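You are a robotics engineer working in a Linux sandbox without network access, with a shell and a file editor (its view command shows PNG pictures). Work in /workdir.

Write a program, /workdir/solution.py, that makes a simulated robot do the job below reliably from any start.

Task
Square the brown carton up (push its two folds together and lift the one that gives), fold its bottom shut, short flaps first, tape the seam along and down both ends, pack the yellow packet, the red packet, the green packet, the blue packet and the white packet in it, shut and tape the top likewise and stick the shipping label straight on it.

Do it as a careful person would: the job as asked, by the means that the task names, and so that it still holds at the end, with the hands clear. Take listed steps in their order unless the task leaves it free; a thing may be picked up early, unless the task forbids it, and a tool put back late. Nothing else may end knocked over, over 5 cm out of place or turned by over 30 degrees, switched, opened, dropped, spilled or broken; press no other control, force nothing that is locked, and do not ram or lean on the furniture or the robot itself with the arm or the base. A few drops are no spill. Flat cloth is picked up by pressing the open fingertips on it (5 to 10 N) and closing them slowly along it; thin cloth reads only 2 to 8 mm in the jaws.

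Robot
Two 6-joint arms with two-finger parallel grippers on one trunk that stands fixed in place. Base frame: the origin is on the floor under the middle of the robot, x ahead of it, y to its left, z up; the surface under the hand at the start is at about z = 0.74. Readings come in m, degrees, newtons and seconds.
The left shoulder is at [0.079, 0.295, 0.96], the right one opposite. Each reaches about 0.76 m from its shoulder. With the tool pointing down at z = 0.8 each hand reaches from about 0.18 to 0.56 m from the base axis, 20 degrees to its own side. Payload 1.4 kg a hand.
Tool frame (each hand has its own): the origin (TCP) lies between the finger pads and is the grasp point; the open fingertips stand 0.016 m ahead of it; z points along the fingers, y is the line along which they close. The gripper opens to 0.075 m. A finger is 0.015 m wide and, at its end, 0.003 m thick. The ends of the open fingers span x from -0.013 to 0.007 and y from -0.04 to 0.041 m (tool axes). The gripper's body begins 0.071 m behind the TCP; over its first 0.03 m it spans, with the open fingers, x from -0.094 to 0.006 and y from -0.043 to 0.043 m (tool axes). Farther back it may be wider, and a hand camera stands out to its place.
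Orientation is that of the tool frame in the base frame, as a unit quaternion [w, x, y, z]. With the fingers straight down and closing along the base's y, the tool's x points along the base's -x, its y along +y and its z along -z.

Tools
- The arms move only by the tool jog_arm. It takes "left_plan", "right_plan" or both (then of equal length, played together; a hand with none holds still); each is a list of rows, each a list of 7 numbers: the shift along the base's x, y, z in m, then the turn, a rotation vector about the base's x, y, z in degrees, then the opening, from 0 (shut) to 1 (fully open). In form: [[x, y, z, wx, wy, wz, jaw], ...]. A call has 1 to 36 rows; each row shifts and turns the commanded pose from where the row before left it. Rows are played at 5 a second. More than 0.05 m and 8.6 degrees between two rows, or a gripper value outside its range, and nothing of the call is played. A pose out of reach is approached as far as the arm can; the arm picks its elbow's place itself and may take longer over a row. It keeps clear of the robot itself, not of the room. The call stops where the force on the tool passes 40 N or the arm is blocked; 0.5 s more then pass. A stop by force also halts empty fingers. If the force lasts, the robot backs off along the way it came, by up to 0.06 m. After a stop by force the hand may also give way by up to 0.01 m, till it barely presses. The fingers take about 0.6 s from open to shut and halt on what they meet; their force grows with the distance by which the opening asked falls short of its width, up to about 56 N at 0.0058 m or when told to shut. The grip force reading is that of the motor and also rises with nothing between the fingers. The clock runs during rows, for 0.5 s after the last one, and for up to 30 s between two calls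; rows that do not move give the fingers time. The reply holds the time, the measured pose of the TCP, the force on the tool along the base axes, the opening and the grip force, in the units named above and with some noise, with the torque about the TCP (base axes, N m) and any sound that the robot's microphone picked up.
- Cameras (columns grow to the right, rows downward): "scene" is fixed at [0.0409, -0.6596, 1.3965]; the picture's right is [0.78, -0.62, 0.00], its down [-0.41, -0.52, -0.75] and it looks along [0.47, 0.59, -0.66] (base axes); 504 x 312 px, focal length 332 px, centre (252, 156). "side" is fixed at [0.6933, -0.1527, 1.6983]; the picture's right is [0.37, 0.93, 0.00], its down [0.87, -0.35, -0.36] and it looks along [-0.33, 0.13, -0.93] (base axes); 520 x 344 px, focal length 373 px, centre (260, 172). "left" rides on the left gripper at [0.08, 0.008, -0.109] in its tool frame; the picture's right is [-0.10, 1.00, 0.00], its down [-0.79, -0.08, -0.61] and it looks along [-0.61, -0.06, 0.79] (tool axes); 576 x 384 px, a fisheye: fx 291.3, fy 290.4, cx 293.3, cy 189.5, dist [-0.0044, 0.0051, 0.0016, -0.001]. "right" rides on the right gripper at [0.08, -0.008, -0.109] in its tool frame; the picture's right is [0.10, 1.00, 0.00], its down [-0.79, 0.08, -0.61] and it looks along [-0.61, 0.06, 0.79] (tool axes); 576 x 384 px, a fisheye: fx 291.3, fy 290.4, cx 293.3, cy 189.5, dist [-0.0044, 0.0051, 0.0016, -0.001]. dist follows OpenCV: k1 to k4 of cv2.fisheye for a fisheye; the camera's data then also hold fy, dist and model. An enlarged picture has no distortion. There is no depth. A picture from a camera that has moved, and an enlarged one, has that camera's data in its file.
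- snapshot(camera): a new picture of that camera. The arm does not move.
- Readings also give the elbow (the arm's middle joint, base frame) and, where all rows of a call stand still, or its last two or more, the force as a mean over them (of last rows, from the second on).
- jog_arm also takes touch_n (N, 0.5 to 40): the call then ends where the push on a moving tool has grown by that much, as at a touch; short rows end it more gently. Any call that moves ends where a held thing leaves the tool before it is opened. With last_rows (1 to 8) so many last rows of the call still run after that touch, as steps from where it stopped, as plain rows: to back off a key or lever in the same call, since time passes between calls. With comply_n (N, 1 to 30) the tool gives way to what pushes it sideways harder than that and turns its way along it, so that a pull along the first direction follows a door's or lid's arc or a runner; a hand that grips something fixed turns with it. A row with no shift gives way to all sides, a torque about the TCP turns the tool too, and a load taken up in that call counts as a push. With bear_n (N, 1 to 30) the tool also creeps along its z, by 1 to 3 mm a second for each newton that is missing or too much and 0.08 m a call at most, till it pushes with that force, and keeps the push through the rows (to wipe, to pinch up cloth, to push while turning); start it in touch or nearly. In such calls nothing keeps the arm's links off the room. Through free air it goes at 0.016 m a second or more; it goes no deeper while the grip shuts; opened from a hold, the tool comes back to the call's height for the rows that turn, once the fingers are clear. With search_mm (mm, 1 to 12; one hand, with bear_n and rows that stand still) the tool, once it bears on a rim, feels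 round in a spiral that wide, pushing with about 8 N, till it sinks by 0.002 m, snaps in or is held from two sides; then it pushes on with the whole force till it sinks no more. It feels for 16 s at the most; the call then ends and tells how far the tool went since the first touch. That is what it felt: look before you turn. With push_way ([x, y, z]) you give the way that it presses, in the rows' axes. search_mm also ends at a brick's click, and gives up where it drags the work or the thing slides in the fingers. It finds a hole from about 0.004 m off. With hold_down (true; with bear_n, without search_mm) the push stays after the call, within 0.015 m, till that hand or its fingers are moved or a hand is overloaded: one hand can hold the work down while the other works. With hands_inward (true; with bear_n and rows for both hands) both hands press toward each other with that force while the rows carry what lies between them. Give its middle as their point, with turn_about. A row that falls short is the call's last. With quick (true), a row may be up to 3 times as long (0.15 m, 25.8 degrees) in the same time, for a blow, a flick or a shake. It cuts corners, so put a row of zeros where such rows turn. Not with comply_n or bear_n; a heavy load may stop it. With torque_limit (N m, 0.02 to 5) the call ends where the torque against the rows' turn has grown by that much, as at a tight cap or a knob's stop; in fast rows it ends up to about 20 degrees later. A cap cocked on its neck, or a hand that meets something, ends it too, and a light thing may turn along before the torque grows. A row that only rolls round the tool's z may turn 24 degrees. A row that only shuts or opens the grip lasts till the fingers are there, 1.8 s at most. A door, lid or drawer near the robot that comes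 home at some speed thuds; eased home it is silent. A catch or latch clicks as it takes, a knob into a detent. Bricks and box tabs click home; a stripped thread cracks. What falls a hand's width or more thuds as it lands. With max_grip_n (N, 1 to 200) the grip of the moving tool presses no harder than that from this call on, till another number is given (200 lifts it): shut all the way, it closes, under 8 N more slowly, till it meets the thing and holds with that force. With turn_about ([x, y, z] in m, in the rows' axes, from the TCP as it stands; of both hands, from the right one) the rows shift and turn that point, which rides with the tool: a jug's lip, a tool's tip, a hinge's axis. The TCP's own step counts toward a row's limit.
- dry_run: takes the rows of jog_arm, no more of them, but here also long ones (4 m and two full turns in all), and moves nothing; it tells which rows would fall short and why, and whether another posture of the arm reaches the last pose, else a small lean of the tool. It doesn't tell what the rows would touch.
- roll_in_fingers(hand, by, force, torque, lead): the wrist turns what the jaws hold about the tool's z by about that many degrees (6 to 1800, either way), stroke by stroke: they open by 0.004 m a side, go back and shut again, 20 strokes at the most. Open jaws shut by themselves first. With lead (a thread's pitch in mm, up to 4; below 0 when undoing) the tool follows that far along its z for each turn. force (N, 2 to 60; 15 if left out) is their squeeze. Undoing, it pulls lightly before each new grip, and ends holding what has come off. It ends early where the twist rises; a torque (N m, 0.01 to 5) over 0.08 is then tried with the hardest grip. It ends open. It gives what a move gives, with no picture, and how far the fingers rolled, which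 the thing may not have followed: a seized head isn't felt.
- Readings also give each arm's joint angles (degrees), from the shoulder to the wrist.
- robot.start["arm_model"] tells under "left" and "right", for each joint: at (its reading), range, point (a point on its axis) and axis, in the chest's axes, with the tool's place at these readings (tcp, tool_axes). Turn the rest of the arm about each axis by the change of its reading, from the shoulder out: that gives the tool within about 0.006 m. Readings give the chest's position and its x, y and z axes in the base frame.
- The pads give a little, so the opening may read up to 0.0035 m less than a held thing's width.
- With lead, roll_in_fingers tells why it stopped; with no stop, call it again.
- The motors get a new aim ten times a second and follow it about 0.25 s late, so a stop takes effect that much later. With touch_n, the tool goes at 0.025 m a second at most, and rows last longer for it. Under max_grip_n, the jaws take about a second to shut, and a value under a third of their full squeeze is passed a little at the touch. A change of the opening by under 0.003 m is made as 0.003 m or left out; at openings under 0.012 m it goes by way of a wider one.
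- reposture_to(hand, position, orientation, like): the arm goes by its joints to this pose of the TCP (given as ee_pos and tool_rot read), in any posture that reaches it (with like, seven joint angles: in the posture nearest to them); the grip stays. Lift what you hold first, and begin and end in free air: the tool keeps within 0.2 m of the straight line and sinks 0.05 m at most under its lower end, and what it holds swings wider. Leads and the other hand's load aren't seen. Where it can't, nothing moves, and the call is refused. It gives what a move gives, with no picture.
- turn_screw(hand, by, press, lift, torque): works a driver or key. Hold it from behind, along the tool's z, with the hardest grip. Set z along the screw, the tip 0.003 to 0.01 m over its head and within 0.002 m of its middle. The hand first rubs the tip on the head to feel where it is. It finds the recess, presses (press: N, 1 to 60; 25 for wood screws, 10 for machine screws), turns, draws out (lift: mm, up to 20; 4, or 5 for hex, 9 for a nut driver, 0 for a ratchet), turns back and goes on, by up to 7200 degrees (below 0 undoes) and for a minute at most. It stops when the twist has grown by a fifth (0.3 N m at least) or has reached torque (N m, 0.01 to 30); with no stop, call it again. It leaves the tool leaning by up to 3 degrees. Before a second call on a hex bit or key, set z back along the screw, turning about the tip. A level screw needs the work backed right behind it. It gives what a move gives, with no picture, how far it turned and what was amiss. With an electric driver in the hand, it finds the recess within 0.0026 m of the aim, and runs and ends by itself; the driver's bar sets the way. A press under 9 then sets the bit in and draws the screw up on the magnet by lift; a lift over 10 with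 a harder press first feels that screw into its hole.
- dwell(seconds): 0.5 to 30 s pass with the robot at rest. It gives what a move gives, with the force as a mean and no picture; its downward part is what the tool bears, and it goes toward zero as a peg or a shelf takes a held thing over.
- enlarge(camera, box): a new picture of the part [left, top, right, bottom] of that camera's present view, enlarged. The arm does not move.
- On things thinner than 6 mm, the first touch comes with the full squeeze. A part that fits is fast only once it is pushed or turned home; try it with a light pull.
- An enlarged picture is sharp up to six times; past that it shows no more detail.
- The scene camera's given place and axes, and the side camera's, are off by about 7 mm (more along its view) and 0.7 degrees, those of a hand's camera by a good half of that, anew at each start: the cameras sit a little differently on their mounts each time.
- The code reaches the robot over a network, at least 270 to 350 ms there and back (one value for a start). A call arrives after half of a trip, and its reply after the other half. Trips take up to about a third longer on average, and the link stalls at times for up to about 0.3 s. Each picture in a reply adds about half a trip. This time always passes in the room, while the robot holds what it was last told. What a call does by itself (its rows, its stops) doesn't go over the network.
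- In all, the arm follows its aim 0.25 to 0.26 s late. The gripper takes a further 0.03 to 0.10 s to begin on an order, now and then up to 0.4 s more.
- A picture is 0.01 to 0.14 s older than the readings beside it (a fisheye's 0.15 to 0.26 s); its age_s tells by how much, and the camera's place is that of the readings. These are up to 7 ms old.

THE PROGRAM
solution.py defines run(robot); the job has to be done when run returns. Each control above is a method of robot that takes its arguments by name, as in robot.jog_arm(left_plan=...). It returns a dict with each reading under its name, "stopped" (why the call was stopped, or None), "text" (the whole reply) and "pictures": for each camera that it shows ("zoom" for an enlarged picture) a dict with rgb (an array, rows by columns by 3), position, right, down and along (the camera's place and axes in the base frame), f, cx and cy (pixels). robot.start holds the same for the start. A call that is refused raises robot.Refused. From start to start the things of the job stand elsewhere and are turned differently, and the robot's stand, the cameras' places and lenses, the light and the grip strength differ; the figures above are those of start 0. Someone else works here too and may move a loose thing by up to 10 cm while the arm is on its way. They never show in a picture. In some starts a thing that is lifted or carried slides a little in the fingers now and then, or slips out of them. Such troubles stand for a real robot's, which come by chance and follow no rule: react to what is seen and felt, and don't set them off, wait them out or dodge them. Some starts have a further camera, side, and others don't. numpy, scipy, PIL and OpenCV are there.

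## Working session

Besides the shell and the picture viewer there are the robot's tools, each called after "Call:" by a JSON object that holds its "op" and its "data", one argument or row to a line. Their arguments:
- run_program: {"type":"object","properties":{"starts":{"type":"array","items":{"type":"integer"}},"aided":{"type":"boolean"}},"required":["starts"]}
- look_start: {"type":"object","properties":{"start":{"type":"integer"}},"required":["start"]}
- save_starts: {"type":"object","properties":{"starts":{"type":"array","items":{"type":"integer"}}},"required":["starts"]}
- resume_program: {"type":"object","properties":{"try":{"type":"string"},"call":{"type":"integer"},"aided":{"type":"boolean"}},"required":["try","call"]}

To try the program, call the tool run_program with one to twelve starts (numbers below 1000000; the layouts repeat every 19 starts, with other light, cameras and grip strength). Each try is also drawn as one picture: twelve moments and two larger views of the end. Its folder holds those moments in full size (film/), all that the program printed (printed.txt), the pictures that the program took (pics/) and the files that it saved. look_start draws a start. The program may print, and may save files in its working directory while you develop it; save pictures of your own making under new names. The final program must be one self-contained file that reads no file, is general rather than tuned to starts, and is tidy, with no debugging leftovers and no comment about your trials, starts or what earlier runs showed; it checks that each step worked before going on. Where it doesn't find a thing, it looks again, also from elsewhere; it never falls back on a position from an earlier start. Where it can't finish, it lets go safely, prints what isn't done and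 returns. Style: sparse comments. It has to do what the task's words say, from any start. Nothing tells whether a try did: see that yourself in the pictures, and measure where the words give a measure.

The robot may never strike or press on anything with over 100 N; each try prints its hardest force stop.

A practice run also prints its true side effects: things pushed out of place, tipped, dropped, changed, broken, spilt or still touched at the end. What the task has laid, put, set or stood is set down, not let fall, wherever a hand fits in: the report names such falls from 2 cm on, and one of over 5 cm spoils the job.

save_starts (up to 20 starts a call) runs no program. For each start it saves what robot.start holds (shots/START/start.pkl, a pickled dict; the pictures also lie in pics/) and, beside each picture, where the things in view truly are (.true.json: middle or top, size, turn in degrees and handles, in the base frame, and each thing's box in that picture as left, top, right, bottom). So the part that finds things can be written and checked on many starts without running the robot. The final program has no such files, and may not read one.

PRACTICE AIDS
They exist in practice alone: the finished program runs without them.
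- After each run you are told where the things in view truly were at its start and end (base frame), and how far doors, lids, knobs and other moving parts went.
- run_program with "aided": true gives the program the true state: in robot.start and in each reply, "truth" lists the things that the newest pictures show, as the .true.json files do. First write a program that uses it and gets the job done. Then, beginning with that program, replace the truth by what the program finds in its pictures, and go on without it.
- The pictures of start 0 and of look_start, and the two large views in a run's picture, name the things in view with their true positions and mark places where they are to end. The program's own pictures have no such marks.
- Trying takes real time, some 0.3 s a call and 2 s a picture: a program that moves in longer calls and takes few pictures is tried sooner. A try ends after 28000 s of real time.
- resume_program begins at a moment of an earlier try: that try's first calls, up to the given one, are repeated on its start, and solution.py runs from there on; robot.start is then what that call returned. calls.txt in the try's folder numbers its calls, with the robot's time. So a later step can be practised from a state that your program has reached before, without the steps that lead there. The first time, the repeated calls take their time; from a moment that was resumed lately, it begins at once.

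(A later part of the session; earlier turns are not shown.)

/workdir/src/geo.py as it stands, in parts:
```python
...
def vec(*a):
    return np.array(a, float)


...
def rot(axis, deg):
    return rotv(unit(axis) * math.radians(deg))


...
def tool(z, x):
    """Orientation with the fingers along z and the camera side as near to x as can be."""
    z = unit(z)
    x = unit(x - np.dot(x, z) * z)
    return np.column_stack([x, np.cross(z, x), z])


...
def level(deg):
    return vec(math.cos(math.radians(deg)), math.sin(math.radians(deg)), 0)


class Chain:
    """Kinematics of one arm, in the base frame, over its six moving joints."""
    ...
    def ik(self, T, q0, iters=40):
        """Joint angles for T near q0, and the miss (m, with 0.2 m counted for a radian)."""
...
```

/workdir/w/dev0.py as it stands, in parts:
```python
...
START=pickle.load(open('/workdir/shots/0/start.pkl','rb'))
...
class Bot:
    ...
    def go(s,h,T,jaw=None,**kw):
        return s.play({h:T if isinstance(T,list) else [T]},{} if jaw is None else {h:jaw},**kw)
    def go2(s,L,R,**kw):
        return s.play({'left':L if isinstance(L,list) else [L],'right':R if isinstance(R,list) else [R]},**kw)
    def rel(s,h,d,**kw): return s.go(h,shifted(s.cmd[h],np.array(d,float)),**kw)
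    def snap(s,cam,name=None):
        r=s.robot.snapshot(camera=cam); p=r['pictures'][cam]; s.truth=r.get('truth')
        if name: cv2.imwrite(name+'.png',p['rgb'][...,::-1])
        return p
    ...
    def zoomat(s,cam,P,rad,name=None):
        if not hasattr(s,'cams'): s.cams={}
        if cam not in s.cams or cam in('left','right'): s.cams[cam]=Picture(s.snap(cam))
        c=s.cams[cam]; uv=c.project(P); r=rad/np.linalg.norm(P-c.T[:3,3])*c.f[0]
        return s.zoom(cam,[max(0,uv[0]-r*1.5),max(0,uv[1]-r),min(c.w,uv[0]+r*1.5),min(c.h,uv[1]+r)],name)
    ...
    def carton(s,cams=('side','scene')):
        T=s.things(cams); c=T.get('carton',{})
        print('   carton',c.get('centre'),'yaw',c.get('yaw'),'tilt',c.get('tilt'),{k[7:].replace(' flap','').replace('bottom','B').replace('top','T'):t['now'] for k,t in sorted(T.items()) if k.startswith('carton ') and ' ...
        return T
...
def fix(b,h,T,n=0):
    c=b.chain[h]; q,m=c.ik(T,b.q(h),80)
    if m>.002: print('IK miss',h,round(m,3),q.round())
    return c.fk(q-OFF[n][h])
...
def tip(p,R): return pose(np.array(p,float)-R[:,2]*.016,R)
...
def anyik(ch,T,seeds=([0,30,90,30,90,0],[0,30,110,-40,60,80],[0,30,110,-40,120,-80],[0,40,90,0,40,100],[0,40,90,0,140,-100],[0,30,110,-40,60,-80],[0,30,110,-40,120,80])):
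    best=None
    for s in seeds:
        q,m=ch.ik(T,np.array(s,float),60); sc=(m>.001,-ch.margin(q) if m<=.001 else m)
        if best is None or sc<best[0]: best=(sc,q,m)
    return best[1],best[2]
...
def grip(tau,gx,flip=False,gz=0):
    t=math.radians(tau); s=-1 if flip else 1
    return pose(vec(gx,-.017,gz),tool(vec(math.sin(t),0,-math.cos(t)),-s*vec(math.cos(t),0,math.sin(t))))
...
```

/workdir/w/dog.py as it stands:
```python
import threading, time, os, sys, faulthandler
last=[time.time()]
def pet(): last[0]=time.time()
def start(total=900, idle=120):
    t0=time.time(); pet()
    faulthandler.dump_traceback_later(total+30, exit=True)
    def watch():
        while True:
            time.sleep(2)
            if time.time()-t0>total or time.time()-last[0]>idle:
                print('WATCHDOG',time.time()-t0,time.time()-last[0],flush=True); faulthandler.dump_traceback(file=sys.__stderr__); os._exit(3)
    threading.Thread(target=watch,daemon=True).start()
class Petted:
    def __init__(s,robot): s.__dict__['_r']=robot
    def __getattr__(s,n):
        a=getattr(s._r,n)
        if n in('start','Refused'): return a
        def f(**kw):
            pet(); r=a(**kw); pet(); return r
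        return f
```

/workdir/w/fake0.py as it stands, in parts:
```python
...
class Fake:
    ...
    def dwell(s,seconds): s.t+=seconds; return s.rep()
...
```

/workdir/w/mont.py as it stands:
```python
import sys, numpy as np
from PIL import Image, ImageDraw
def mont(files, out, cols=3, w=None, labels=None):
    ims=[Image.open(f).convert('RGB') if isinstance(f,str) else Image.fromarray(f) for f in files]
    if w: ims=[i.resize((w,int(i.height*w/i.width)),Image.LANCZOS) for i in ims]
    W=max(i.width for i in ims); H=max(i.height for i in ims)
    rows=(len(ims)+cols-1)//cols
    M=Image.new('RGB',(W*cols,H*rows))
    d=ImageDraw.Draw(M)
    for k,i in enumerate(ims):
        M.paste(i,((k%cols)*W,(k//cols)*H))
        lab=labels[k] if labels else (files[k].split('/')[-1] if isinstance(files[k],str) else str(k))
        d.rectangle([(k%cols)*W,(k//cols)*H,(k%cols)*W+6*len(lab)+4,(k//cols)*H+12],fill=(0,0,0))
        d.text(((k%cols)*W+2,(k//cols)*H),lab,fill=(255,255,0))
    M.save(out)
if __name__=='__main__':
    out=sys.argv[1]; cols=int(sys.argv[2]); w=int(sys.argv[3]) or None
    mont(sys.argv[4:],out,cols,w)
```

View /workdir/w/a.png

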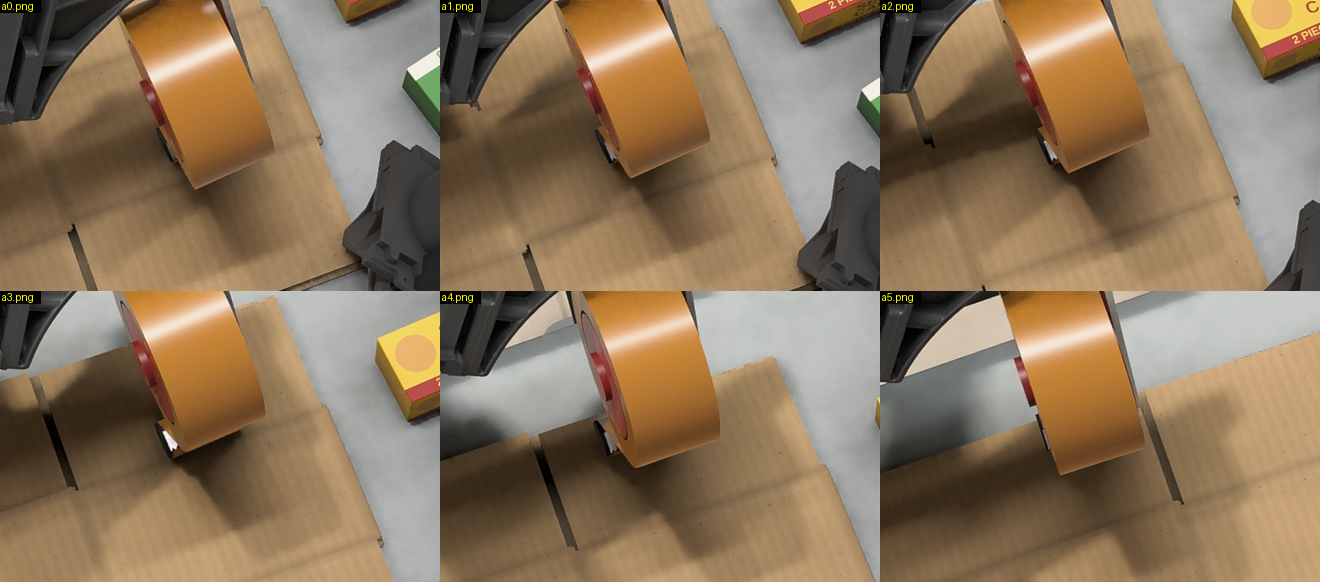

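```bash
cd /workdir
cat > w/t2.py <<'E'
from dev0 import *
ch={h:Chain(START['arm_model'][h],vec(0,0,.96)) for h in('left','right')}
def lp(u,wall,gam,phi,side):
    v=np.cross(Z,u); a=v*math.cos(math.radians(phi))-Z*math.sin(math.radians(phi))
    z=u*math.cos(math.radians(gam))+a*math.sin(math.radians(gam))
    return tip(wall,tool(z,side*a))
for wall,yaw in ((vec(.388,-.064,.85),-85),(vec(.3,-.02,.85),-90),(vec(.45,-.15,.85),-100),(vec(.388,-.064,.79),-90)):
  for gam in (0,25,45):
    for side in (-1,1):
        print(wall,gam,side,end=' ')
        for phi in (-45,0,30,60,90,120,150,180):
            q,m=anyik(ch['left'],lp(level(yaw),wall,gam,phi,side)); print('%d:%s'%(phi,','.join(map(str,q[3:].round().astype(int))) if m<.002 else 'x'),end='  ')
        print()
E
cd w; python3 t2.py
```

```text
[ 0.388 -0.064  0.85 ] 0 -1 -45:-85,33,45  0:-86,32,90  30:x  60:x  90:x  120:x  150:x  180:x  
[ 0.388 -0.064  0.85 ] 0 1 -45:x  0:x  30:x  60:x  90:-87,35,0  120:-85,33,30  150:-85,32,60  180:-86,32,90  
[ 0.388 -0.064  0.85 ] 25 -1 -45:x  0:x  30:-80,61,111  60:x  90:x  120:x  150:x  180:-87,7,-90  
[ 0.388 -0.064  0.85 ] 25 1 -45:x  0:x  30:-77,74,-66  60:-47,61,-45  90:-23,46,-27  120:-6,30,-10  150:-1,16,11  180:-70,6,90  
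[ 0.388 -0.064  0.85 ] 45 -1 -45:x  0:x  30:-69,89,112  60:x  90:x  120:x  150:x  180:x  
[ 0.388 -0.064  0.85 ] 45 1 -45:x  0:x  30:-58,102,-63  60:-18,82,-45  90:13,60,-35  120:44,39,-32  150:x  180:x  
[ 0.3  -0.02  0.85] 0 -1 -45:x  0:x  30:x  60:x  90:x  120:x  150:x  180:x  
[ 0.3  -0.02  0.85] 0 1 -45:x  0:x  30:x  60:x  90:x  120:x  150:x  180:x  
[ 0.3  -0.02  0.85] 25 -1 -45:x  0:x  30:x  60:x  90:x  120:x  150:x  180:x  
[ 0.3  -0.02  0.85] 25 1 -45:x  0:x  30:x  60:-56,59,-46  90:-28,43,-30  120:-9,27,-18  150:6,13,-5  180:x  
[ 0.3  -0.02  0.85] 45 -1 -45:x  0:x  30:-87,87,111  60:x  90:x  120:x  150:x  180:x  
[ 0.3  -0.02  0.85] 45 1 -45:x  0:x  30:-70,105,-62  60:-24,83,-45  90:7,59,-37  120:36,39,-38  150:77,23,-50  180:x  
[ 0.45 -0.15  0.85] 0 -1 -45:-56,21,45  0:-55,21,90  30:x  60:x  90:x  120:x  150:x  180:-74,25,-90  
[ 0.45 -0.15  0.85] 0 1 -45:x  0:-74,25,-90  30:-71,24,-60  60:-66,24,-30  90:-61,23,0  120:-57,22,30  150:-55,21,60  180:-55,21,90  
[ 0.45 -0.15  0.85] 25 -1 -45:x  0:-73,49,90  30:-50,47,106  60:x  90:x  120:x  150:x  180:x  
[ 0.45 -0.15  0.85] 25 1 -45:x  0:-83,59,-90  30:-55,55,-71  60:-23,47,-54  90:10,36,-40  120:x  150:x  180:x  
[ 0.45 -0.15  0.85] 45 -1 -45:x  0:-81,76,90  30:-47,72,105  60:-8,62,117  90:x  120:x  150:x  180:x  
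[ 0.45 -0.15  0.85] 45 1 -45:x  0:-84,88,-90  30:-44,82,-71  60:-1,69,-57  90:47,53,-50  120:x  150:x  180:x  
[ 0.388 -0.064  0.79 ] 0 -1 -45:x  0:-88,26,90  30:x  60:x  90:x  120:x  150:x  180:x  
[ 0.388 -0.064  0.79 ] 0 1 -45:x  0:x  30:x  60:x  90:x  120:x  150:-88,26,60  180:-88,26,90  
[ 0.388 -0.064  0.79 ] 25 -1 -45:x  0:x  30:-84,54,109  60:x  90:x  120:x  150:x  180:x  
[ 0.388 -0.064  0.79 ] 25 1 -45:x  0:x  30:-88,66,-68  60:-57,55,-48  90:-28,41,-33  120:-4,27,-19  150:16,13,-6  180:x  
[ 0.388 -0.064  0.79 ] 45 -1 -45:x  0:x  30:-79,81,109  60:x  90:x  120:x  150:x  180:x  
[ 0.388 -0.064  0.79 ] 45 1 -45:x  0:x  30:-72,95,-66  60:-30,77,-49  90:6,57,-41  120:45,38,-40  150:x  180:x  
```

```bash
cd /workdir; python3 - <<'E'
import sys; sys.path.insert(0,'w')
from dev0 import *
u=level(-89); v=np.cross(Z,u); c=vec(.377,-.099,.74); Lf=c-u*.12+v*.03
class B: pass
b=B(); b.chain={h:Chain(START['arm_model'][h],vec(0,0,.96)) for h in('left','right')}; b.q=lambda h:vec(0,40,100,20,70,0)
RR=lambda a:rot(v,a)@tool(-Z,-v)
L=lambda s,a=20,z=.0:fix(b,'left',tip(Lf+u*s+Z*z,RR(-a)))
R=lambda s,z,a:fix(b,'right',tip(Lf+u*s+Z*z+v*.005,RR(a)))
pol=lambda s0,d,be,a:R(s0+d*math.cos(math.radians(be))+.006*math.sin(math.radians(be)),d*math.sin(math.radians(be)),a)
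cmd={'left':L(.085,58,.014),'right':pol(.08,.37,26,0)}
pickle.dump([(0,cmd,{'left':0,'right':0},{h:b.chain[h].ik(cmd[h],b.q(h),99)[0] for h in cmd})],open('runs/011_start0/state.pkl','wb'))
E
cat > solution.py <<'E'
import sys; sys.path.insert(0,'/workdir/w')
from dev0 import *
def run(robot):
    sys.stdout=open('log.txt','w',buffering=1)
    b=Bot(robot,400,'011_start0')
    u=level(-89); v=np.cross(Z,u); c=vec(.377,-.099,.74)
    Lf=c-u*.12+v*.03
    RR=lambda a:rot(v,a)@tool(-Z,-v)
    L=lambda s,a=20,z=.0:fix(b,'left',tip(Lf+u*s+Z*z,RR(-a)))
    R=lambda s,z,a:fix(b,'right',tip(Lf+u*s+Z*z+v*.005,RR(a)))
    pol=lambda s0,d,be,a:R(s0+d*math.cos(math.radians(be))+.006*math.sin(math.radians(be)),d*math.sin(math.radians(be)),a)
    cam=('side',)
    b.go('right',[pol(.08,.31,31,0),pol(.08,.25,37,0),pol(.08,.21,41,0)],step=.01); b.carton(cam)
    b.robot.dwell(seconds=15); b.carton(cam)
    b.go('right',pol(.08,.36,28,0),step=.01); b.carton(cam)
    for d,be,a in ((.185,43,62),(.16,44,66)):
        b.go2([L(.085,a,.018)]*3,[pol(.08,.31,31,0),pol(.08,.25,37,0),pol(.08,d,be,0)],step=.01); b.carton(cam); b.zoomat('side',c+Z*.08+u*.05,.22,'a%d'%a)
        b.go('right',[pol(.08,.25,37,0),pol(.08,.36,28,0)],step=.01); b.carton(cam)
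    b.go('left',L(.04,50,.06)); b.carton(); b.zoomat('side',c+Z*.08+u*.05,.22,'a7')
E
cd w; python3 fake0.py 0; grep -i "miss\|reach" /tmp/fk/log.txt
```

```text
(no output)
```

Call:
{"op": "resume_program", "data": {
  "try": "011_start0",
  "call": 61,
  "aided": true
}}

```text
start 0: the program ran to its end; ended at 152 s after 21 calls; force stops 0; side effects: none; picture: runs/017_start0/film.png
truly, at the start (base frame, m): brown carton middle [0.377, -0.099, 0.742], turned -89.0 degrees; yellow packet middle [0.328, 0.108, 0.757], turned 93.0 degrees; brown carton inside top [0.332, -0.1, 0.828], turned -89.0 degrees; red packet middle [0.227, 0.166, 0.757], turned 83.0 degrees; green packet middle [0.424, 0.13, 0.757], turned -78.0 degrees; blue packet middle [0.408, 0.246, 0.757], turned 23.0 degrees; white packet middle [0.558, 0.033, 0.757], turned -92.0 degrees; shipping label middle [0.582, 0.194, 0.815], turned -97.0 degrees; brown carton left bottom flap middle [0.286, -0.066, 0.749], turned to 0.0 degrees (shut 90.0, open 0.0); brown carton front bottom flap middle [0.283, -0.101, 0.742], turned to 0.0 degrees (shut 90.0, open 0.0); brown carton left wall middle [0.376, -0.064, 0.749], turned to 2.0 degrees (shut 90.0, open 0.0); brown carton back bottom flap middle [0.286, -0.271, 0.752], turned to 0.0 degrees (shut 90.0, open 0.0); brown carton left top flap middle [0.466, -0.062, 0.749], turned to 0.0 degrees (shut 90.0, open 0.0); label feeder middle [0.608, 0.191, 0.777], turned -97.0 degrees; brown carton front top flap middle [0.471, -0.097, 0.742], turned to 0.0 degrees (shut 90.0, open 0.0); brown carton back wall middle [0.38, -0.269, 0.752], turned to 178.0 degrees (shut 90.0, open 0.0)
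truly, at the end (base frame, m): brown carton middle [0.387, -0.185, 0.742], turned -88.0 degrees; yellow packet middle [0.328, 0.108, 0.757], turned 93.0 degrees; brown carton inside top [0.342, -0.187, 0.828], turned -88.0 degrees; red packet middle [0.227, 0.166, 0.757], turned 83.0 degrees; green packet middle [0.424, 0.13, 0.757], turned -78.0 degrees; blue packet middle [0.408, 0.246, 0.757], turned 23.0 degrees; white packet middle [0.558, 0.033, 0.757], turned -92.0 degrees; shipping label middle [0.582, 0.194, 0.815], turned -97.0 degrees; brown carton back wall middle [0.392, -0.315, 0.855], turned to 139.8 degrees (shut 90.0, open 0.0); brown carton back top flap middle [0.485, -0.311, 0.855], turned to 0.0 degrees (shut 90.0, open 0.0); brown carton left wall middle [0.385, -0.129, 0.8], turned to 40.2 degrees (shut 90.0, open 0.0); brown carton right wall middle [0.394, -0.371, 0.797], turned to 40.2 degrees (shut 90.0, open 0.0); brown carton left top flap middle [0.475, -0.126, 0.799], turned to 1.3 degrees (shut 90.0, open 0.0); brown carton right top flap middle [0.484, -0.368, 0.797], turned to 0.0 degrees (shut 90.0, open 0.0); brown carton back bottom flap middle [0.298, -0.318, 0.855], turned to 0.0 degrees (shut 90.0, open 0.0); brown carton left bottom flap middle [0.295, -0.132, 0.8], turned to 0.0 degrees (shut 90.0, open 0.0)
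truly, parts that move: brown carton left bottom flap turns from 90 (shut) to 0 (open) degrees: 0 at the start, 0 to 0 on the way, 0 at the end; brown carton front bottom flap turns from 90 (shut) to 0 (open) degrees: 0 at the start, 0 to 0.8 on the way, 0.8 at the end; brown carton left wall turns from 90 (shut) to 0 (open) degrees: 2 at the start, 2 to 120.7 on the way, 40.2 at the end; brown carton back bottom flap turns from 90 (shut) to 0 (open) degrees: 0 at the start, 0 to 0 on the way, 0 at the end; brown carton left top flap turns from 90 (shut) to 0 (open) degrees: 0 at the start, 0 to 2.4 on the way, 1.3 at the end; brown carton front top flap turns from 90 (shut) to 0 (open) degrees: 0 at the start, 0 to 0 on the way, 0 at the end; brown carton back wall turns from 90 (shut) to 0 (open) degrees: 178 at the start, 59.3 to 178 on the way, 139.8 at the end; brown carton right wall turns from 90 (shut) to 0 (open) degrees: 73.4 at the start, 40 to 120.7 on the way, 40.2 at the end
```

```bash
cd /workdir; d=$(./last); cat $d/log.txt; python3 w/mont.py w/a.png 3 440 $d/a*.png; tail -1 $d/calls.txt
```

```text
t103 r p[ 0.412 -0.267  0.91 ] e[ -3. -45.  16.] er12.6 F[ -0.7 -14.2  21.2] o0.0000 g41 q[ 11  30  83  68 103   3]
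   carton [0.387, -0.18, 0.742] yaw -85.0 tilt 0 {'back B': 0.0, 'back T': 0.0, 'back wall': 118.3, 'front T': 0.0, 'left B': 0.0, 'left T': 1.4, 'left wall': 61.8, 'right T': -0.0, 'right wall': 61.8}
   carton [0.387, -0.179, 0.742] yaw -86.0 tilt 0 {'back B': 0.0, 'back T': 0.0, 'back wall': 118.5, 'front T': 0.0, 'left B': 0.0, 'left T': 1.3, 'left wall': 61.5, 'right T': -0.0, 'right wall': 61.5}
t125 r p[ 0.419 -0.382  0.928] e[-0. -1.  2.] er1.2 F[-7.7  1.  -2.2] o0.0000 g41 q[-10  30  78  70  92 -14]
   carton [0.387, -0.183, 0.744] yaw -86.0 tilt 1 {'back B': 0.0, 'back T': 0.0, 'back wall': 123.2, 'front T': 0.0, 'left B': 0.0, 'left T': 1.3, 'left wall': 56.8, 'right T': -0.0, 'right wall': 56.8}
t130 l p[ 0.405 -0.048  0.759] e[-1.  4. -9.] er2.7 F[-0.7  1.9  0.1] o0.0000 g42 q[ 28  57 102 -20  41  49]
t130 r p[ 0.411 -0.21   0.887] e[ -5. -11.   4.] er2.8 F[-5.6 -4.3  0.3] o0.0000 g41 q[15 32 84 64 94 10]
   carton [0.385, -0.181, 0.743] yaw -87.0 tilt 1 {'back B': 0.0, 'back T': 0.0, 'back wall': 133.9, 'front B': 0.8, 'front T': 0.0, 'left B': 0.0, 'left T': 1.3, 'left wall': 46.1, 'right wall': 46.1}
t136 r p[ 0.419 -0.382  0.928] e[-0. -1.  2.] er1.0 F[-8.1  0.9 -2.9] o0.0000 g42 q[-10  30  78  71  92 -14]
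   carton [0.385, -0.183, 0.745] yaw -86.0 tilt 2 {'back B': 0.0, 'back T': 0.0, 'back wall': 134.7, 'front T': 0.0, 'left T': 1.3, 'left wall': 45.3, 'right T': -0.0, 'right wall': 45.3}
t142 l p[ 0.407 -0.05   0.764] e[ 2.  0. -4.] er1.4 F[-0.6  0.8  1.8] o0.0000 g42 q[ 27  59 103 -28  37  52]
t142 r p[ 0.41  -0.183  0.872] e[-5. -4.  4.] er1.2 F[-5.2 -2.1  1.3] o0.0000 g42 q[18 34 85 61 92 13]
   carton [0.386, -0.184, 0.746] yaw -87.0 tilt 2 {'back B': 0.0, 'back T': 0.0, 'back wall': 140.0, 'front B': 0.8, 'front T': 0.0, 'left B': 0.0, 'left T': 1.3, 'left wall': 40.0, 'right wall': 40.0}
t148 r p[ 0.418 -0.38   0.928] e[-0.  1.  2.] er0.9 F[-9.7  1.6 -1.7] o0.0000 g42 q[-10  30  78  71  92 -14]
   carton [0.387, -0.185, 0.742] yaw -88.0 tilt 0 {'back T': 0.0, 'back wall': 139.8, 'front T': 0.0, 'left B': 0.0, 'left T': 1.3, 'left wall': 40.2, 'right T': 0.0, 'right wall': 40.2}
t150 l p[ 0.409 -0.015  0.814] e[ 3. -7.  2.] er2.3 F[ 0.9 -0.8 -3.7] o0.0000 g41 q[ 25  44 102   3  45  39]
   carton [0.387, -0.185, 0.742] yaw -88.0 tilt 0 {'back B': 0.0, 'back T': 0.0, 'back wall': 139.8, 'left B': 0.0, 'left T': 1.3, 'left wall': 40.2, 'right T': 0.0, 'right wall': 40.2}
82 151.8 s enlarge
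```

View /workdir/w/a.png

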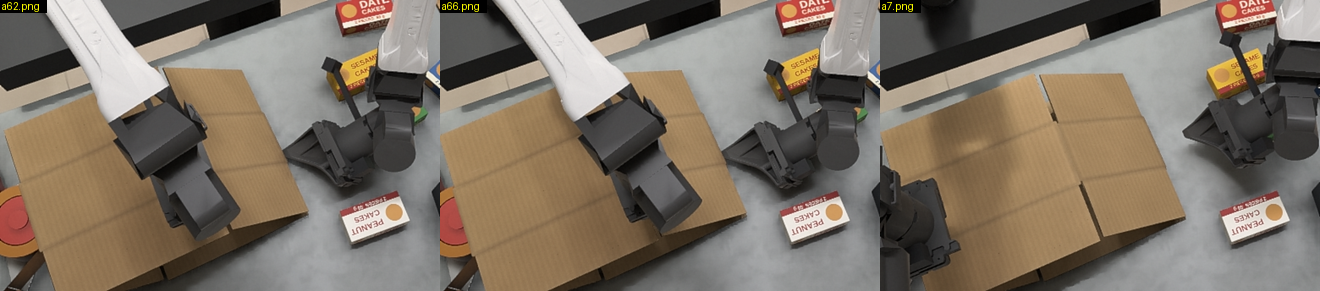

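```bash
cd /workdir; cat > solution.py <<'E'
import sys; sys.path.insert(0,'/workdir/w')
from dev0 import *
def run(robot):
    sys.stdout=open('log.txt','w',buffering=1)
    b=Bot(robot,400,'011_start0')
    u=level(-89); v=np.cross(Z,u); c=vec(.377,-.099,.74)
    Lf=c-u*.12+v*.03
    RR=lambda a:rot(v,a)@tool(-Z,-v)
    L=lambda s,a=20,z=.0:fix(b,'left',tip(Lf+u*s+Z*z,RR(-a)))
    R=lambda s,z,a:fix(b,'right',tip(Lf+u*s+Z*z+v*.005,RR(a)))
    arc=lambda th,ds=0:R(.085+.24+.17*math.cos(math.radians(th))+ds,.17*math.sin(math.radians(th))-.02,0)
    cam=('side',)
    b.go('right',[arc(50,.03)]); 
    b.go('right',[arc(t) for t in range(60,121,10)],step=.01); b.carton(cam)
    b.robot.dwell(seconds=15); b.carton(cam)
    b.go('right',[arc(90,.01),arc(60,.03)],step=.01); b.carton(cam)
    for th,a in ((131,62),(141,66)):
        p=[arc(t) for t in range(60,th,10)]
        b.go2([L(.085,a,.022)]*len(p),p,step=.01); b.carton(cam); b.zoomat('side',c+Z*.08+u*.05,.22,'a%d'%a)
        b.go('right',[arc(100,.01),arc(60,.03)],step=.01); b.carton(cam)
    b.go('left',L(.04,50,.06)); b.carton(); b.zoomat('side',c+Z*.08+u*.05,.22,'a7')
E
cd w; python3 fake0.py 0; grep -i "miss\|reach" /tmp/fk/log.txt
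```

```text
(no output)
```

Call:
{"op": "resume_program", "data": {
  "try": "011_start0",
  "call": 61,
  "aided": true
}}

```text
start 0: the program ran to its end; ended at 160 s after 22 calls; force stops 0; side effects: none; picture: runs/018_start0/film.png
truly, at the start (base frame, m): brown carton middle [0.377, -0.099, 0.742], turned -89.0 degrees; yellow packet middle [0.328, 0.108, 0.757], turned 93.0 degrees; brown carton inside top [0.332, -0.1, 0.828], turned -89.0 degrees; red packet middle [0.227, 0.166, 0.757], turned 83.0 degrees; green packet middle [0.424, 0.13, 0.757], turned -78.0 degrees; blue packet middle [0.408, 0.246, 0.757], turned 23.0 degrees; white packet middle [0.558, 0.033, 0.757], turned -92.0 degrees; shipping label middle [0.582, 0.194, 0.815], turned -97.0 degrees; brown carton left bottom flap middle [0.286, -0.066, 0.749], turned to 0.0 degrees (shut 90.0, open 0.0); brown carton front bottom flap middle [0.283, -0.101, 0.742], turned to 0.0 degrees (shut 90.0, open 0.0); brown carton left wall middle [0.376, -0.064, 0.749], turned to 2.0 degrees (shut 90.0, open 0.0); brown carton back bottom flap middle [0.286, -0.271, 0.752], turned to 0.0 degrees (shut 90.0, open 0.0); brown carton left top flap middle [0.466, -0.062, 0.749], turned to 0.0 degrees (shut 90.0, open 0.0); label feeder middle [0.608, 0.191, 0.777], turned -97.0 degrees; brown carton front top flap middle [0.471, -0.097, 0.742], turned to 0.0 degrees (shut 90.0, open 0.0); brown carton back wall middle [0.38, -0.269, 0.752], turned to 178.0 degrees (shut 90.0, open 0.0)
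truly, at the end (base frame, m): brown carton middle [0.397, -0.205, 0.742], turned -83.0 degrees; yellow packet middle [0.328, 0.108, 0.757], turned 93.0 degrees; red packet middle [0.227, 0.166, 0.757], turned 83.0 degrees; green packet middle [0.424, 0.13, 0.757], turned -78.0 degrees; blue packet middle [0.408, 0.246, 0.757], turned 23.0 degrees; white packet middle [0.558, 0.033, 0.757], turned -92.0 degrees; shipping label middle [0.582, 0.194, 0.815], turned -97.0 degrees; brown carton left wall middle [0.382, -0.081, 0.829], turned to 92.5 degrees (shut 90.0, open 0.0); brown carton left top flap middle [0.471, -0.071, 0.829], turned to 1.3 degrees (shut 90.0, open 0.0); brown carton right wall middle [0.412, -0.323, 0.829], turned to 92.5 degrees (shut 90.0, open 0.0); brown carton right bottom flap middle [0.322, -0.335, 0.829], turned to -1.3 degrees (shut 90.0, open 0.0); red tape gun middle [0.338, -0.474, 0.769], turned 5.0 degrees; brown carton left bottom flap middle [0.292, -0.092, 0.829], turned to 0.0 degrees (shut 90.0, open 0.0); brown carton right top flap middle [0.501, -0.312, 0.828], turned to 0.0 degrees (shut 90.0, open 0.0); brown carton front top flap middle [0.49, -0.194, 0.742], turned to 0.0 degrees (shut 90.0, open 0.0); brown carton back wall middle [0.396, -0.198, 0.915], turned to 87.5 degrees (shut 90.0, open 0.0)
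truly, parts that move: brown carton left bottom flap turns from 90 (shut) to 0 (open) degrees: 0 at the start, 0 to 0 on the way, 0 at the end; brown carton front bottom flap turns from 90 (shut) to 0 (open) degrees: 0 at the start, 0 to 1.3 on the way, 1.3 at the end; brown carton left wall turns from 90 (shut) to 0 (open) degrees: 2 at the start, 2 to 135 on the way, 92.5 at the end; brown carton back bottom flap turns from 90 (shut) to 0 (open) degrees: 0 at the start, 0 to 0 on the way, 0 at the end; brown carton left top flap turns from 90 (shut) to 0 (open) degrees: 0 at the start, 0 to 5.3 on the way, 1.3 at the end; brown carton front top flap turns from 90 (shut) to 0 (open) degrees: 0 at the start, 0 to 0 on the way, 0 at the end; brown carton back wall turns from 90 (shut) to 0 (open) degrees: 178 at the start, 45 to 178 on the way, 87.5 at the end; brown carton right wall turns from 90 (shut) to 0 (open) degrees: 60.2 at the start, 60.2 to 135 on the way, 92.5 at the end
```

```bash
cd /workdir; d=$(./last); cat $d/log.txt | sed "s/'back B.*'left wall'/lw/"; python3 w/mont.py w/a.png 3 440 $d/a*.png; tail -1 $d/calls.txt
```

```text
t100 r p[ 0.418 -0.447  0.87 ] e[-2. -2.  3.] er1.0 F[-0.5  0.7  2.8] o0.0000 g41 q[-19  38  80  62  92 -23]
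t106 r p[ 0.409 -0.229  0.889] e[-7. -9.  5.] er2.5 F[-0.1 -4.2  4.2] o0.0000 g41 q[12 31 86 64 93  6]
   carton [0.394, -0.185, 0.747] yaw -83.0 tilt 3 {'back T': -0.9, 'back wall': 57.6, 'front T': -0.0, 'left B': 0.0, 'left T': 4.8, 'left wall': 122.4, 'right B': -0.0, 'right T': -0.0, 'right wall': 122.4}
   carton [0.394, -0.185, 0.747] yaw -83.0 tilt 3 {'back T': -0.9, 'back wall': 57.5, 'front T': -0.0, 'left B': 0.0, 'left T': 4.8, 'left wall': 122.5, 'right B': -0.0, 'right T': -0.0, 'right wall': 122.5}
t128 r p[ 0.418 -0.421  0.886] e[-2. -0.  1.] er0.6 F[-6.7  2.4  0.6] o0.0000 g41 q[-16  34  82  64  92 -20]
   carton [0.393, -0.186, 0.744] yaw -83.0 tilt 1 {'back wall': 111.3, 'front T': -0.0, 'left B': 0.0, 'left T': 1.3, 'left wall': 68.7, 'right B': -0.0, 'right T': -0.0, 'right wall': 68.7}
   >> ['the left forearm leant on something, up to 6 N']
t134 l p[ 0.408 -0.048  0.769] e[ 2.  3. -3.] er1.9 F[3.1 3.7 0.3] o0.0000 g41 q[ 27  56 102 -20  40  50]
t134 r p[ 0.405 -0.216  0.873] e[-11. -20.   6.] er5.7 F[-0.5 -7.   6.6] o0.0000 g41 q[15 34 86 63 96  9]
   carton [0.403, -0.193, 0.753] yaw -80.0 tilt 6 {'back T': -2.8, 'back wall': 45.0, 'front T': -0.0, 'left B': 0.0, 'left T': 2.9, 'left wall': 135.0, 'right B': -2.0, 'right T': -0.0, 'right wall': 135.0}
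   >> ['the left forearm leant on something, up to 6 N']
t142 r p[ 0.416 -0.418  0.886] e[-4.  2.  1.] er0.7 F[-8.6  1.8 -0.2] o0.0000 g41 q[-15  34  82  63  92 -19]
   carton [0.399, -0.198, 0.742] yaw -81.0 tilt 0 {'front B': 1.1, 'front T': 0.0, 'left B': 0.0, 'left T': 1.3, 'left wall': 87.0, 'right B': -1.3, 'right T': -0.0, 'right wall': 87.0}
t148 l p[ 0.403 -0.045  0.763] e[-2.  5. -8.] er3.7 F[-1.   5.6 -3.5] o0.0000 g42 q[ 27  58 103 -25  38  53]
t148 r p[ 0.409 -0.214  0.864] e[ -6. -40.  18.] er11.0 F[  1.4 -10.8  25.1] o0.0000 g41 q[ 18  36  85  62 101  10]
   carton [0.397, -0.205, 0.742] yaw -83.0 tilt 0 {'back T': -2.4, 'back wall': 45.0, 'front T': 0.0, 'left B': 0.0, 'left T': 5.3, 'left wall': 135.0, 'right B': -1.3, 'right T': -0.0, 'right wall': 135.0}
t156 r p[ 0.418 -0.419  0.886] e[-2.  1.  1.] er0.6 F[-6.6  2.3 -0.1] o0.0000 g42 q[-16  34  82  63  92 -20]
   carton [0.397, -0.205, 0.742] yaw -83.0 tilt 0 {'front B': 1.3, 'front T': 0.0, 'left B': 0.0, 'left T': 1.3, 'left wall': 92.5, 'right B': -1.3, 'right T': 0.0, 'right wall': 92.5}
t158 l p[ 0.41  -0.013  0.815] e[ 4. -5.  3.] er2.2 F[-0.1 -1.6 -4.4] o0.0000 g42 q[ 25  44 101   4  45  38]
   carton [0.397, -0.205, 0.742] yaw -83.0 tilt 0 {'back wall': 87.5, 'front T': 0.0, 'left B': 0.0, 'left T': 1.3, 'left wall': 92.5, 'right B': -1.3, 'right T': 0.0, 'right wall': 92.5}
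83 159.2 s enlarge
```

View /workdir/w/a.png

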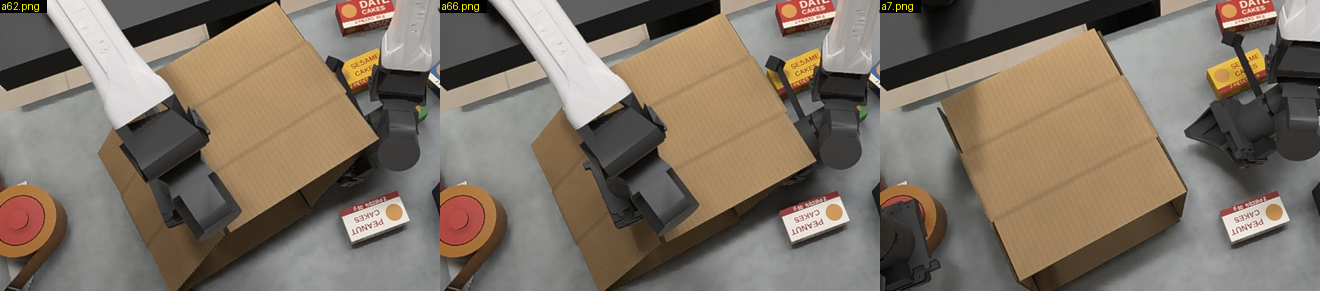

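```bash
cd /workdir
cat >> w/dev0.py <<'E'
def lp(u,wall,gam,phi,sg=1):
    v=np.cross(Z,u); a=v*math.cos(math.radians(phi))-Z*math.sin(math.radians(phi))
    z=sg*u*math.cos(math.radians(gam))+a*math.sin(math.radians(gam))
    return tip(wall,tool(z,a))
def short(b,cams=('side','scene')):
    T={}
    for c in cams:
        b.snap(c)
        for t in b.truth or []: T[t['name'].replace('brown ','')]=t
    w={k[7:12].strip():t['centre'] for k,t in T.items() if k.endswith('wall')}
    c=T.get('carton',{})
    print('   C',c.get('centre'),c.get('yaw'),c.get('tilt'),w,{k[7:].replace(' flap','').replace(' bottom','B').replace(' top','T').replace(' wall','W'):round(t['now']) for k,t in sorted(T.items()) if k.startswith('carton ') and 'now' in t and abs(t['now'])>2})
    return T
E
cat > solution.py <<'E'
import sys; sys.path.insert(0,'/workdir/w')
from dev0 import *
def run(robot):
    sys.stdout=open('log.txt','w',buffering=1)
    b=Bot(robot,400,'018_start0')
    u=level(-83); v=np.cross(Z,u); c=vec(.397,-.202,.829)
    Rr=tool(-u-Z,-u+Z)
    def both(al,h,gap):
        p=c+Z*h
        return fix(b,'left',lp(u,p-u*(.124+gap),30,35+al)),fix(b,'right',tip(p+u*(.124+gap),Rr))
    def go(seq,**kw):
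        P=[both(*s) for s in seq]; b.go2([p[0] for p in P],[p[1] for p in P],**kw)
    b.rel('right',(0,-.02,.06))
    L,R=both(0,.08,.06)
    b.go('left',L,1); b.go('right',R,0)
    go([(0,0,.03)]); short(b); b.zoomat('side',c,.22,'a0')
    go([(0,0,-.01)],step=.006,hold=2); short(b); b.zoomat('side',c,.22,'a1')
    go([(0,.025,-.01)],step=.008); short(b)
    H=lambda al:.1355*math.sin(math.radians(al))+.088*math.cos(math.radians(al))-.088+.025
    go([(al,H(al),-.01) for al in (15,30,45)],step=.01,turn=4); short(b); b.zoomat('scene',c+Z*.05,.22,'a2')
    go([(al,H(al),-.01) for al in (60,75,90)],step=.01,turn=4); short(b); b.zoomat('scene',c+Z*.05,.22,'a3')
    go([(90,.048,-.01)],step=.005,hold=2); short(b); b.zoomat('side',c+Z*.05,.22,'a4')
    go([(90,.048,.04)],step=.006,hold=2); short(b); b.zoomat('side',c+Z*.05,.22,'a5')
E
cd w; python3 fake0.py 0; grep -i "miss\|reach" /tmp/fk/log.txt;  grep " [rl] p" /tmp/fk/log.txt | cut -c1-30,65-
```

```text
IK miss right 0.072 [-33.  57.  53.  88.  57.  40.]
   >> ['right hand out of reach: row 4 miss 0.014 q [-23.  49.  48.  88.  82.  -4.]']
   >> ['right hand out of reach: row 1 miss 0.010 q [-23.  51.  47.  88.  81.   1.]']
   >> ['right hand out of reach: row 3 miss 0.003 q [-23.  53.  49.  88.  78.   7.]']
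   >> ['right hand out of reach: row 2 miss 0.003 q [-23.  53.  51.  88.  75.  13.]']
IK miss right 0.006 [-25.  43.  76.  88.  53.  48.]
   >> ['right hand out of reach: row 1 miss 0.003 q [-23.  53.  52.  88.  74.  16.]']
IK miss right 0.009 [-25.  43.  75.  88.  53.  48.]
   >> ['right hand out of reach: row 1 miss 0.004 q [-23.  53.  53.  88.  73.  18.]']
IK miss right 0.012 [-31.  55.  66.  88.  56.  42.]
t1 r p[ 0.42  -0.441  0.945] e00 g0 q[-18  35  67  78  91 -23]
t6 l p[ 0.365 -0.008  0.917] e50 g0 q[ 46  11 151 -56  78 -62]
t7 r p[ 0.441 -0.438  0.926] eg0 q[-23  49  48  88  82  -4]
t7 l p[ 0.365 -0.011  0.909] eg0 q[ 46  14 151 -58  79 -62]
t7 r p[ 0.445 -0.433  0.915] eg0 q[-23  51  47  88  81   1]
t8 l p[ 0.366 -0.019  0.9  ] eg0 q[ 47  17 149 -61  80 -62]
t8 r p[ 0.442 -0.42   0.904] eg0 q[-23  53  49  88  78   7]
t8 l p[ 0.367 -0.028  0.895] eg0 q[ 48  20 148 -62  81 -61]
t8 r p[ 0.44  -0.408  0.897] eg0 q[-23  53  51  88  75  13]
t8 l p[ 0.368 -0.032  0.895] eg0 q[ 48  19 147 -60  81 -60]
t8 r p[ 0.44  -0.402  0.896] eg0 q[-23  53  52  88  74  16]
t9 l p[ 0.369 -0.035  0.898] eg0 q[ 48  17 145 -54  79 -57]
t9 r p[ 0.44  -0.398  0.897] eg0 q[-23  53  53  88  73  18]
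t13 l p[ 0.385 -0.076  0.886] 750 g0 q[33 39 95  7 32 -7]
t13 r p[ 0.409 -0.325  0.886] 000 g0 q[-25  47  80  80  54  46]
t16 l p[ 0.38  -0.027  0.885] 750 g0 q[ 28  34 102  12  29 -15]
t16 r p[ 0.422 -0.378  0.881] 000 g0 q[-30  54  66  88  57  40]
```

```bash
cd /workdir; sed -i 's/Rr=tool(-u-Z,-u+Z)/Rr=tool(-.72*u+.4*v-.55*Z,-u+Z-v)/' solution.py; cd w; python3 fake0.py 0; grep -i "miss\|reach" /tmp/fk/log.txt;  grep " [rl] p" /tmp/fk/log.txt | sed 's/ e\[.*q/ q/'
```

```text
t1 r p[ 0.42  -0.441  0.945] q[-18  35  67  78  91 -23]
t6 l p[ 0.365 -0.008  0.917] q[ 46  11 151 -56  78 -62]
t9 r p[ 0.413 -0.395  0.914] q[-37  45  80  77  38   8]
t11 l p[ 0.369 -0.038  0.838] q[ 49  36 146 -76  82 -61]
t11 r p[ 0.409 -0.366  0.834] q[-34  48  93  55  37  13]
t13 l p[ 0.373 -0.077  0.838] q[ 53  39 137 -70  85 -60]
t13 r p[ 0.405 -0.326  0.834] q[-29  43 104  44  36  21]
t15 l p[ 0.373 -0.077  0.863] q[ 53  33 138 -65  85 -60]
t15 r p[ 0.404 -0.326  0.859] q[-29  39 103  48  36  21]
t18 l p[ 0.379 -0.077  0.935] q[ 42  17 115  -8  60 -30]
t18 r p[ 0.404 -0.326  0.929] q[-29  31  99  61  36  21]
t21 l p[ 0.385 -0.076  0.91 ] q[33 36 93 11 32 -7]
t21 r p[ 0.404 -0.326  0.907] q[-29  33 101  57  36  21]
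t24 l p[ 0.385 -0.076  0.886] q[33 39 95  7 32 -7]
t24 r p[ 0.404 -0.326  0.882] q[-29  36 102  52  36  21]
t27 l p[ 0.38  -0.027  0.885] q[ 28  34 102  12  29 -15]
t27 r p[ 0.41  -0.376  0.882] q[-35  44  89  66  37  12]
```

Call:
{"op": "resume_program", "data": {
  "try": "018_start0",
  "call": 83,
  "aided": true
}}

```text
start 0: the program ran to its end; ended at 199 s after 32 calls; force stops 0; side effects: ct carton back is still touched; picture: runs/019_start0/film.png
truly, at the start (base frame, m): brown carton middle [0.377, -0.099, 0.742], turned -89.0 degrees; yellow packet middle [0.328, 0.108, 0.757], turned 93.0 degrees; brown carton inside top [0.332, -0.1, 0.828], turned -89.0 degrees; red packet middle [0.227, 0.166, 0.757], turned 83.0 degrees; green packet middle [0.424, 0.13, 0.757], turned -78.0 degrees; blue packet middle [0.408, 0.246, 0.757], turned 23.0 degrees; white packet middle [0.558, 0.033, 0.757], turned -92.0 degrees; shipping label middle [0.582, 0.194, 0.815], turned -97.0 degrees; brown carton left bottom flap middle [0.286, -0.066, 0.749], turned to 0.0 degrees (shut 90.0, open 0.0); brown carton front bottom flap middle [0.283, -0.101, 0.742], turned to 0.0 degrees (shut 90.0, open 0.0); brown carton left wall middle [0.376, -0.064, 0.749], turned to 2.0 degrees (shut 90.0, open 0.0); brown carton back bottom flap middle [0.286, -0.271, 0.752], turned to 0.0 degrees (shut 90.0, open 0.0); brown carton left top flap middle [0.466, -0.062, 0.749], turned to 0.0 degrees (shut 90.0, open 0.0); label feeder middle [0.608, 0.191, 0.777], turned -97.0 degrees; brown carton front top flap middle [0.471, -0.097, 0.742], turned to 0.0 degrees (shut 90.0, open 0.0); brown carton back wall middle [0.38, -0.269, 0.752], turned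 to 178.0 degrees (shut 90.0, open 0.0)
truly, at the end (base frame, m): brown carton middle [0.414, -0.203, 0.742], turned -76.0 degrees; yellow packet middle [0.328, 0.108, 0.757], turned 93.0 degrees; red packet middle [0.227, 0.166, 0.757], turned 83.0 degrees; green packet middle [0.424, 0.13, 0.757], turned -78.0 degrees; blue packet middle [0.408, 0.246, 0.757], turned 23.0 degrees; white packet middle [0.558, 0.033, 0.757], turned -92.0 degrees; shipping label middle [0.582, 0.194, 0.815], turned -97.0 degrees; brown carton left wall middle [0.391, -0.109, 0.825], turned to 72.7 degrees (shut 90.0, open 0.0); brown carton right wall middle [0.45, -0.345, 0.824], turned to 72.7 degrees (shut 90.0, open 0.0); brown carton right bottom flap middle [0.363, -0.368, 0.824], turned to -1.3 degrees (shut 90.0, open 0.0); brown carton back wall middle [0.426, -0.251, 0.908], turned to 107.3 degrees (shut 90.0, open 0.0); brown carton left top flap middle [0.479, -0.088, 0.825], turned to 1.3 degrees (shut 90.0, open 0.0); brown carton back bottom flap middle [0.335, -0.274, 0.908], turned to 0.0 degrees (shut 90.0, open 0.0); brown carton left bottom flap middle [0.304, -0.13, 0.825], turned to 0.0 degrees (shut 90.0, open 0.0); brown carton right top flap middle [0.537, -0.324, 0.824], turned to 0.0 degrees (shut 90.0, open 0.0); brown carton back top flap middle [0.518, -0.229, 0.908], turned to -0.7 degrees (shut 90.0, open 0.0)
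truly, parts that move: brown carton left bottom flap turns from 90 (shut) to 0 (open) degrees: 0 at the start, 0 to 0 on the way, 0 at the end; brown carton front bottom flap turns from 90 (shut) to 0 (open) degrees: 0 at the start, 0 to 1.3 on the way, 1.3 at the end; brown carton left wall turns from 90 (shut) to 0 (open) degrees: 2 at the start, 2 to 135 on the way, 72.7 at the end; brown carton back bottom flap turns from 90 (shut) to 0 (open) degrees: 0 at the start, 0 to 0 on the way, 0 at the end; brown carton left top flap turns from 90 (shut) to 0 (open) degrees: 0 at the start, 0 to 5.3 on the way, 1.3 at the end; brown carton front top flap turns from 90 (shut) to 0 (open) degrees: 0 at the start, 0 to 0 on the way, 0 at the end; brown carton back wall turns from 90 (shut) to 0 (open) degrees: 178 at the start, 45 to 178 on the way, 107.3 at the end; brown carton right wall turns from 90 (shut) to 0 (open) degrees: 60.2 at the start, 60.2 to 135 on the way, 72.7 at the end
```

```bash
cd /workdir; d=$(./last); cat $d/log.txt; python3 w/mont.py w/a.png 3 440 $d/a*.png; tail -1 $d/calls.txt
```

```text
t161 r p[ 0.426 -0.443  0.943] e[ 6. -2. -1.] er1.8 F[-9.2  3.2 -2.3] o0.0000 g41 q[-18  35  67  76  92 -22]
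t166 l p[ 0.365 -0.007  0.912] e[-0.  1. -5.] er2.5 F[ 0.6 -0.2  3.1] o0.0745 g0 q[ 46  11 150 -53  79 -60]
t169 r p[ 0.409 -0.396  0.911] e[-4. -1. -3.] er1.9 F[ 5.3 -7.2 -2.5] o0.0000 g41 q[-37  45  79  78  40   8]
t170 l p[ 0.364 -0.034  0.831] e[-4.  4. -7.] er2.3 F[-0.3  1.8  3. ] o0.0745 g0 q[ 49  36 146 -74  81 -61]
t170 r p[ 0.404 -0.366  0.839] e[-6. -1.  5.] er1.3 F[-1.   0.2  2.5] o0.0000 g41 q[-34  48  93  58  38  12]
   C [0.397, -0.205, 0.742] -83.0 0 {'left': [0.382, -0.081, 0.829], 'right': [0.412, -0.323, 0.829], 'back': [0.396, -0.198, 0.915]} {'backW': 88, 'leftW': 92, 'rightW': 92}
t175 l p[ 0.383 -0.068  0.843] e[10. 10.  5.] er3.9 F[-4.9 14.1  6.6] o0.0743 g0 q[ 53  39 138 -72  89 -61]
t175 r p[ 0.411 -0.336  0.826] e[  7. -10.  -8.] er4.8 F[  4.3 -13.1  -3.4] o0.0000 g41 q[-29  42 104  40  38  21]
   C [0.41, -0.204, 0.742] -84.0 0 {'right': [0.422, -0.323, 0.829], 'left': [0.396, -0.081, 0.829], 'back': [0.409, -0.2, 0.915]} {'backW': 88, 'leftW': 92, 'rightW': 92}
t178 l p[ 0.38  -0.066  0.856] e[ 7. 11. -7.] er3.9 F[ 3.3  2.6 -6.1] o0.0745 g0 q[ 53  33 138 -64  89 -60]
t178 r p[ 0.412 -0.335  0.85 ] e[ 7. -9. -9.] er4.5 F[ 1.1 -7.2 -3. ] o0.0000 g41 q[-29  39 103  44  38  21]
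   C [0.408, -0.2, 0.742] -84.0 0 {'left': [0.396, -0.079, 0.829], 'right': [0.42, -0.321, 0.829], 'back': [0.408, -0.2, 0.915]} {'backW': 90, 'leftW': 90, 'rightW': 90}
t183 l p[ 0.381 -0.07   0.927] e[ 1.  8. -8.] er2.7 F[-6.7  8.4 -0.9] o0.0745 g1 q[ 42  17 115  -7  62 -32]
t183 r p[ 0.411 -0.332  0.921] e[ 7. -6. -8.] er3.5 F[-0.1 -5.5 -3. ] o0.0000 g42 q[-29  31  98  58  37  22]
   C [0.412, -0.207, 0.742] -76.0 0 {'left': [0.382, -0.085, 0.829], 'right': [0.44, -0.322, 0.829], 'back': [0.41, -0.199, 0.915]} {'backW': 87, 'leftW': 93, 'rightW': 93}
t188 l p[ 0.401 -0.091  0.943] e[ 16. -14.  33.] er13.2 F[ 0.3  2.8 16. ] o0.0739 g0 q[ 33  35  92   2  28 -10]
t188 r p[ 0.407 -0.321  0.923] e[ 3.  5. 17.] er3.8 F[-1.3 -1.6  9.5] o0.0000 g41 q[-29  33 100  59  32  22]
   C [0.412, -0.207, 0.742] -76.0 0 {'right': [0.441, -0.328, 0.829], 'back': [0.413, -0.212, 0.915], 'left': [0.384, -0.091, 0.829]} {'backW': 92, 'leftW': 88, 'rightW': 88}
t192 l p[ 0.4   -0.09   0.932] e[ 15. -13.  47.] er14.9 F[-0.8 14.1 27.6] o0.0735 g0 q[32 37 93 -3 24 -8]
t192 r p[ 0.409 -0.32   0.921] e[ 4.  6. 39.] er10.3 F[ -8.3 -14.8  22.9] o0.0000 g42 q[-30  35 102  57  27  23]
   C [0.413, -0.207, 0.742] -76.0 0 {'right': [0.442, -0.328, 0.829], 'back': [0.414, -0.212, 0.915], 'left': [0.384, -0.091, 0.829]} {'backW': 92, 'leftW': 88, 'rightW': 88}
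t197 l p[ 0.381 -0.029  0.884] e[ 1. -2. -1.] er0.4 F[ 7.1 -4.  -2.6] o0.0745 g0 q[ 28  34 102  11  28 -15]
t197 r p[ 0.42  -0.366  0.914] e[10. 10. 32.] er9.9 F[-3.3  1.2 14. ] o0.0000 g41 q[-35  43  89  68  28  15]
   C [0.414, -0.203, 0.742] -76.0 0 {'left': [0.391, -0.109, 0.825], 'right': [0.45, -0.345, 0.824], 'back': [0.426, -0.251, 0.908]} {'backW': 107, 'leftW': 73, 'rightW': 73}
115 198.2 s enlarge
```

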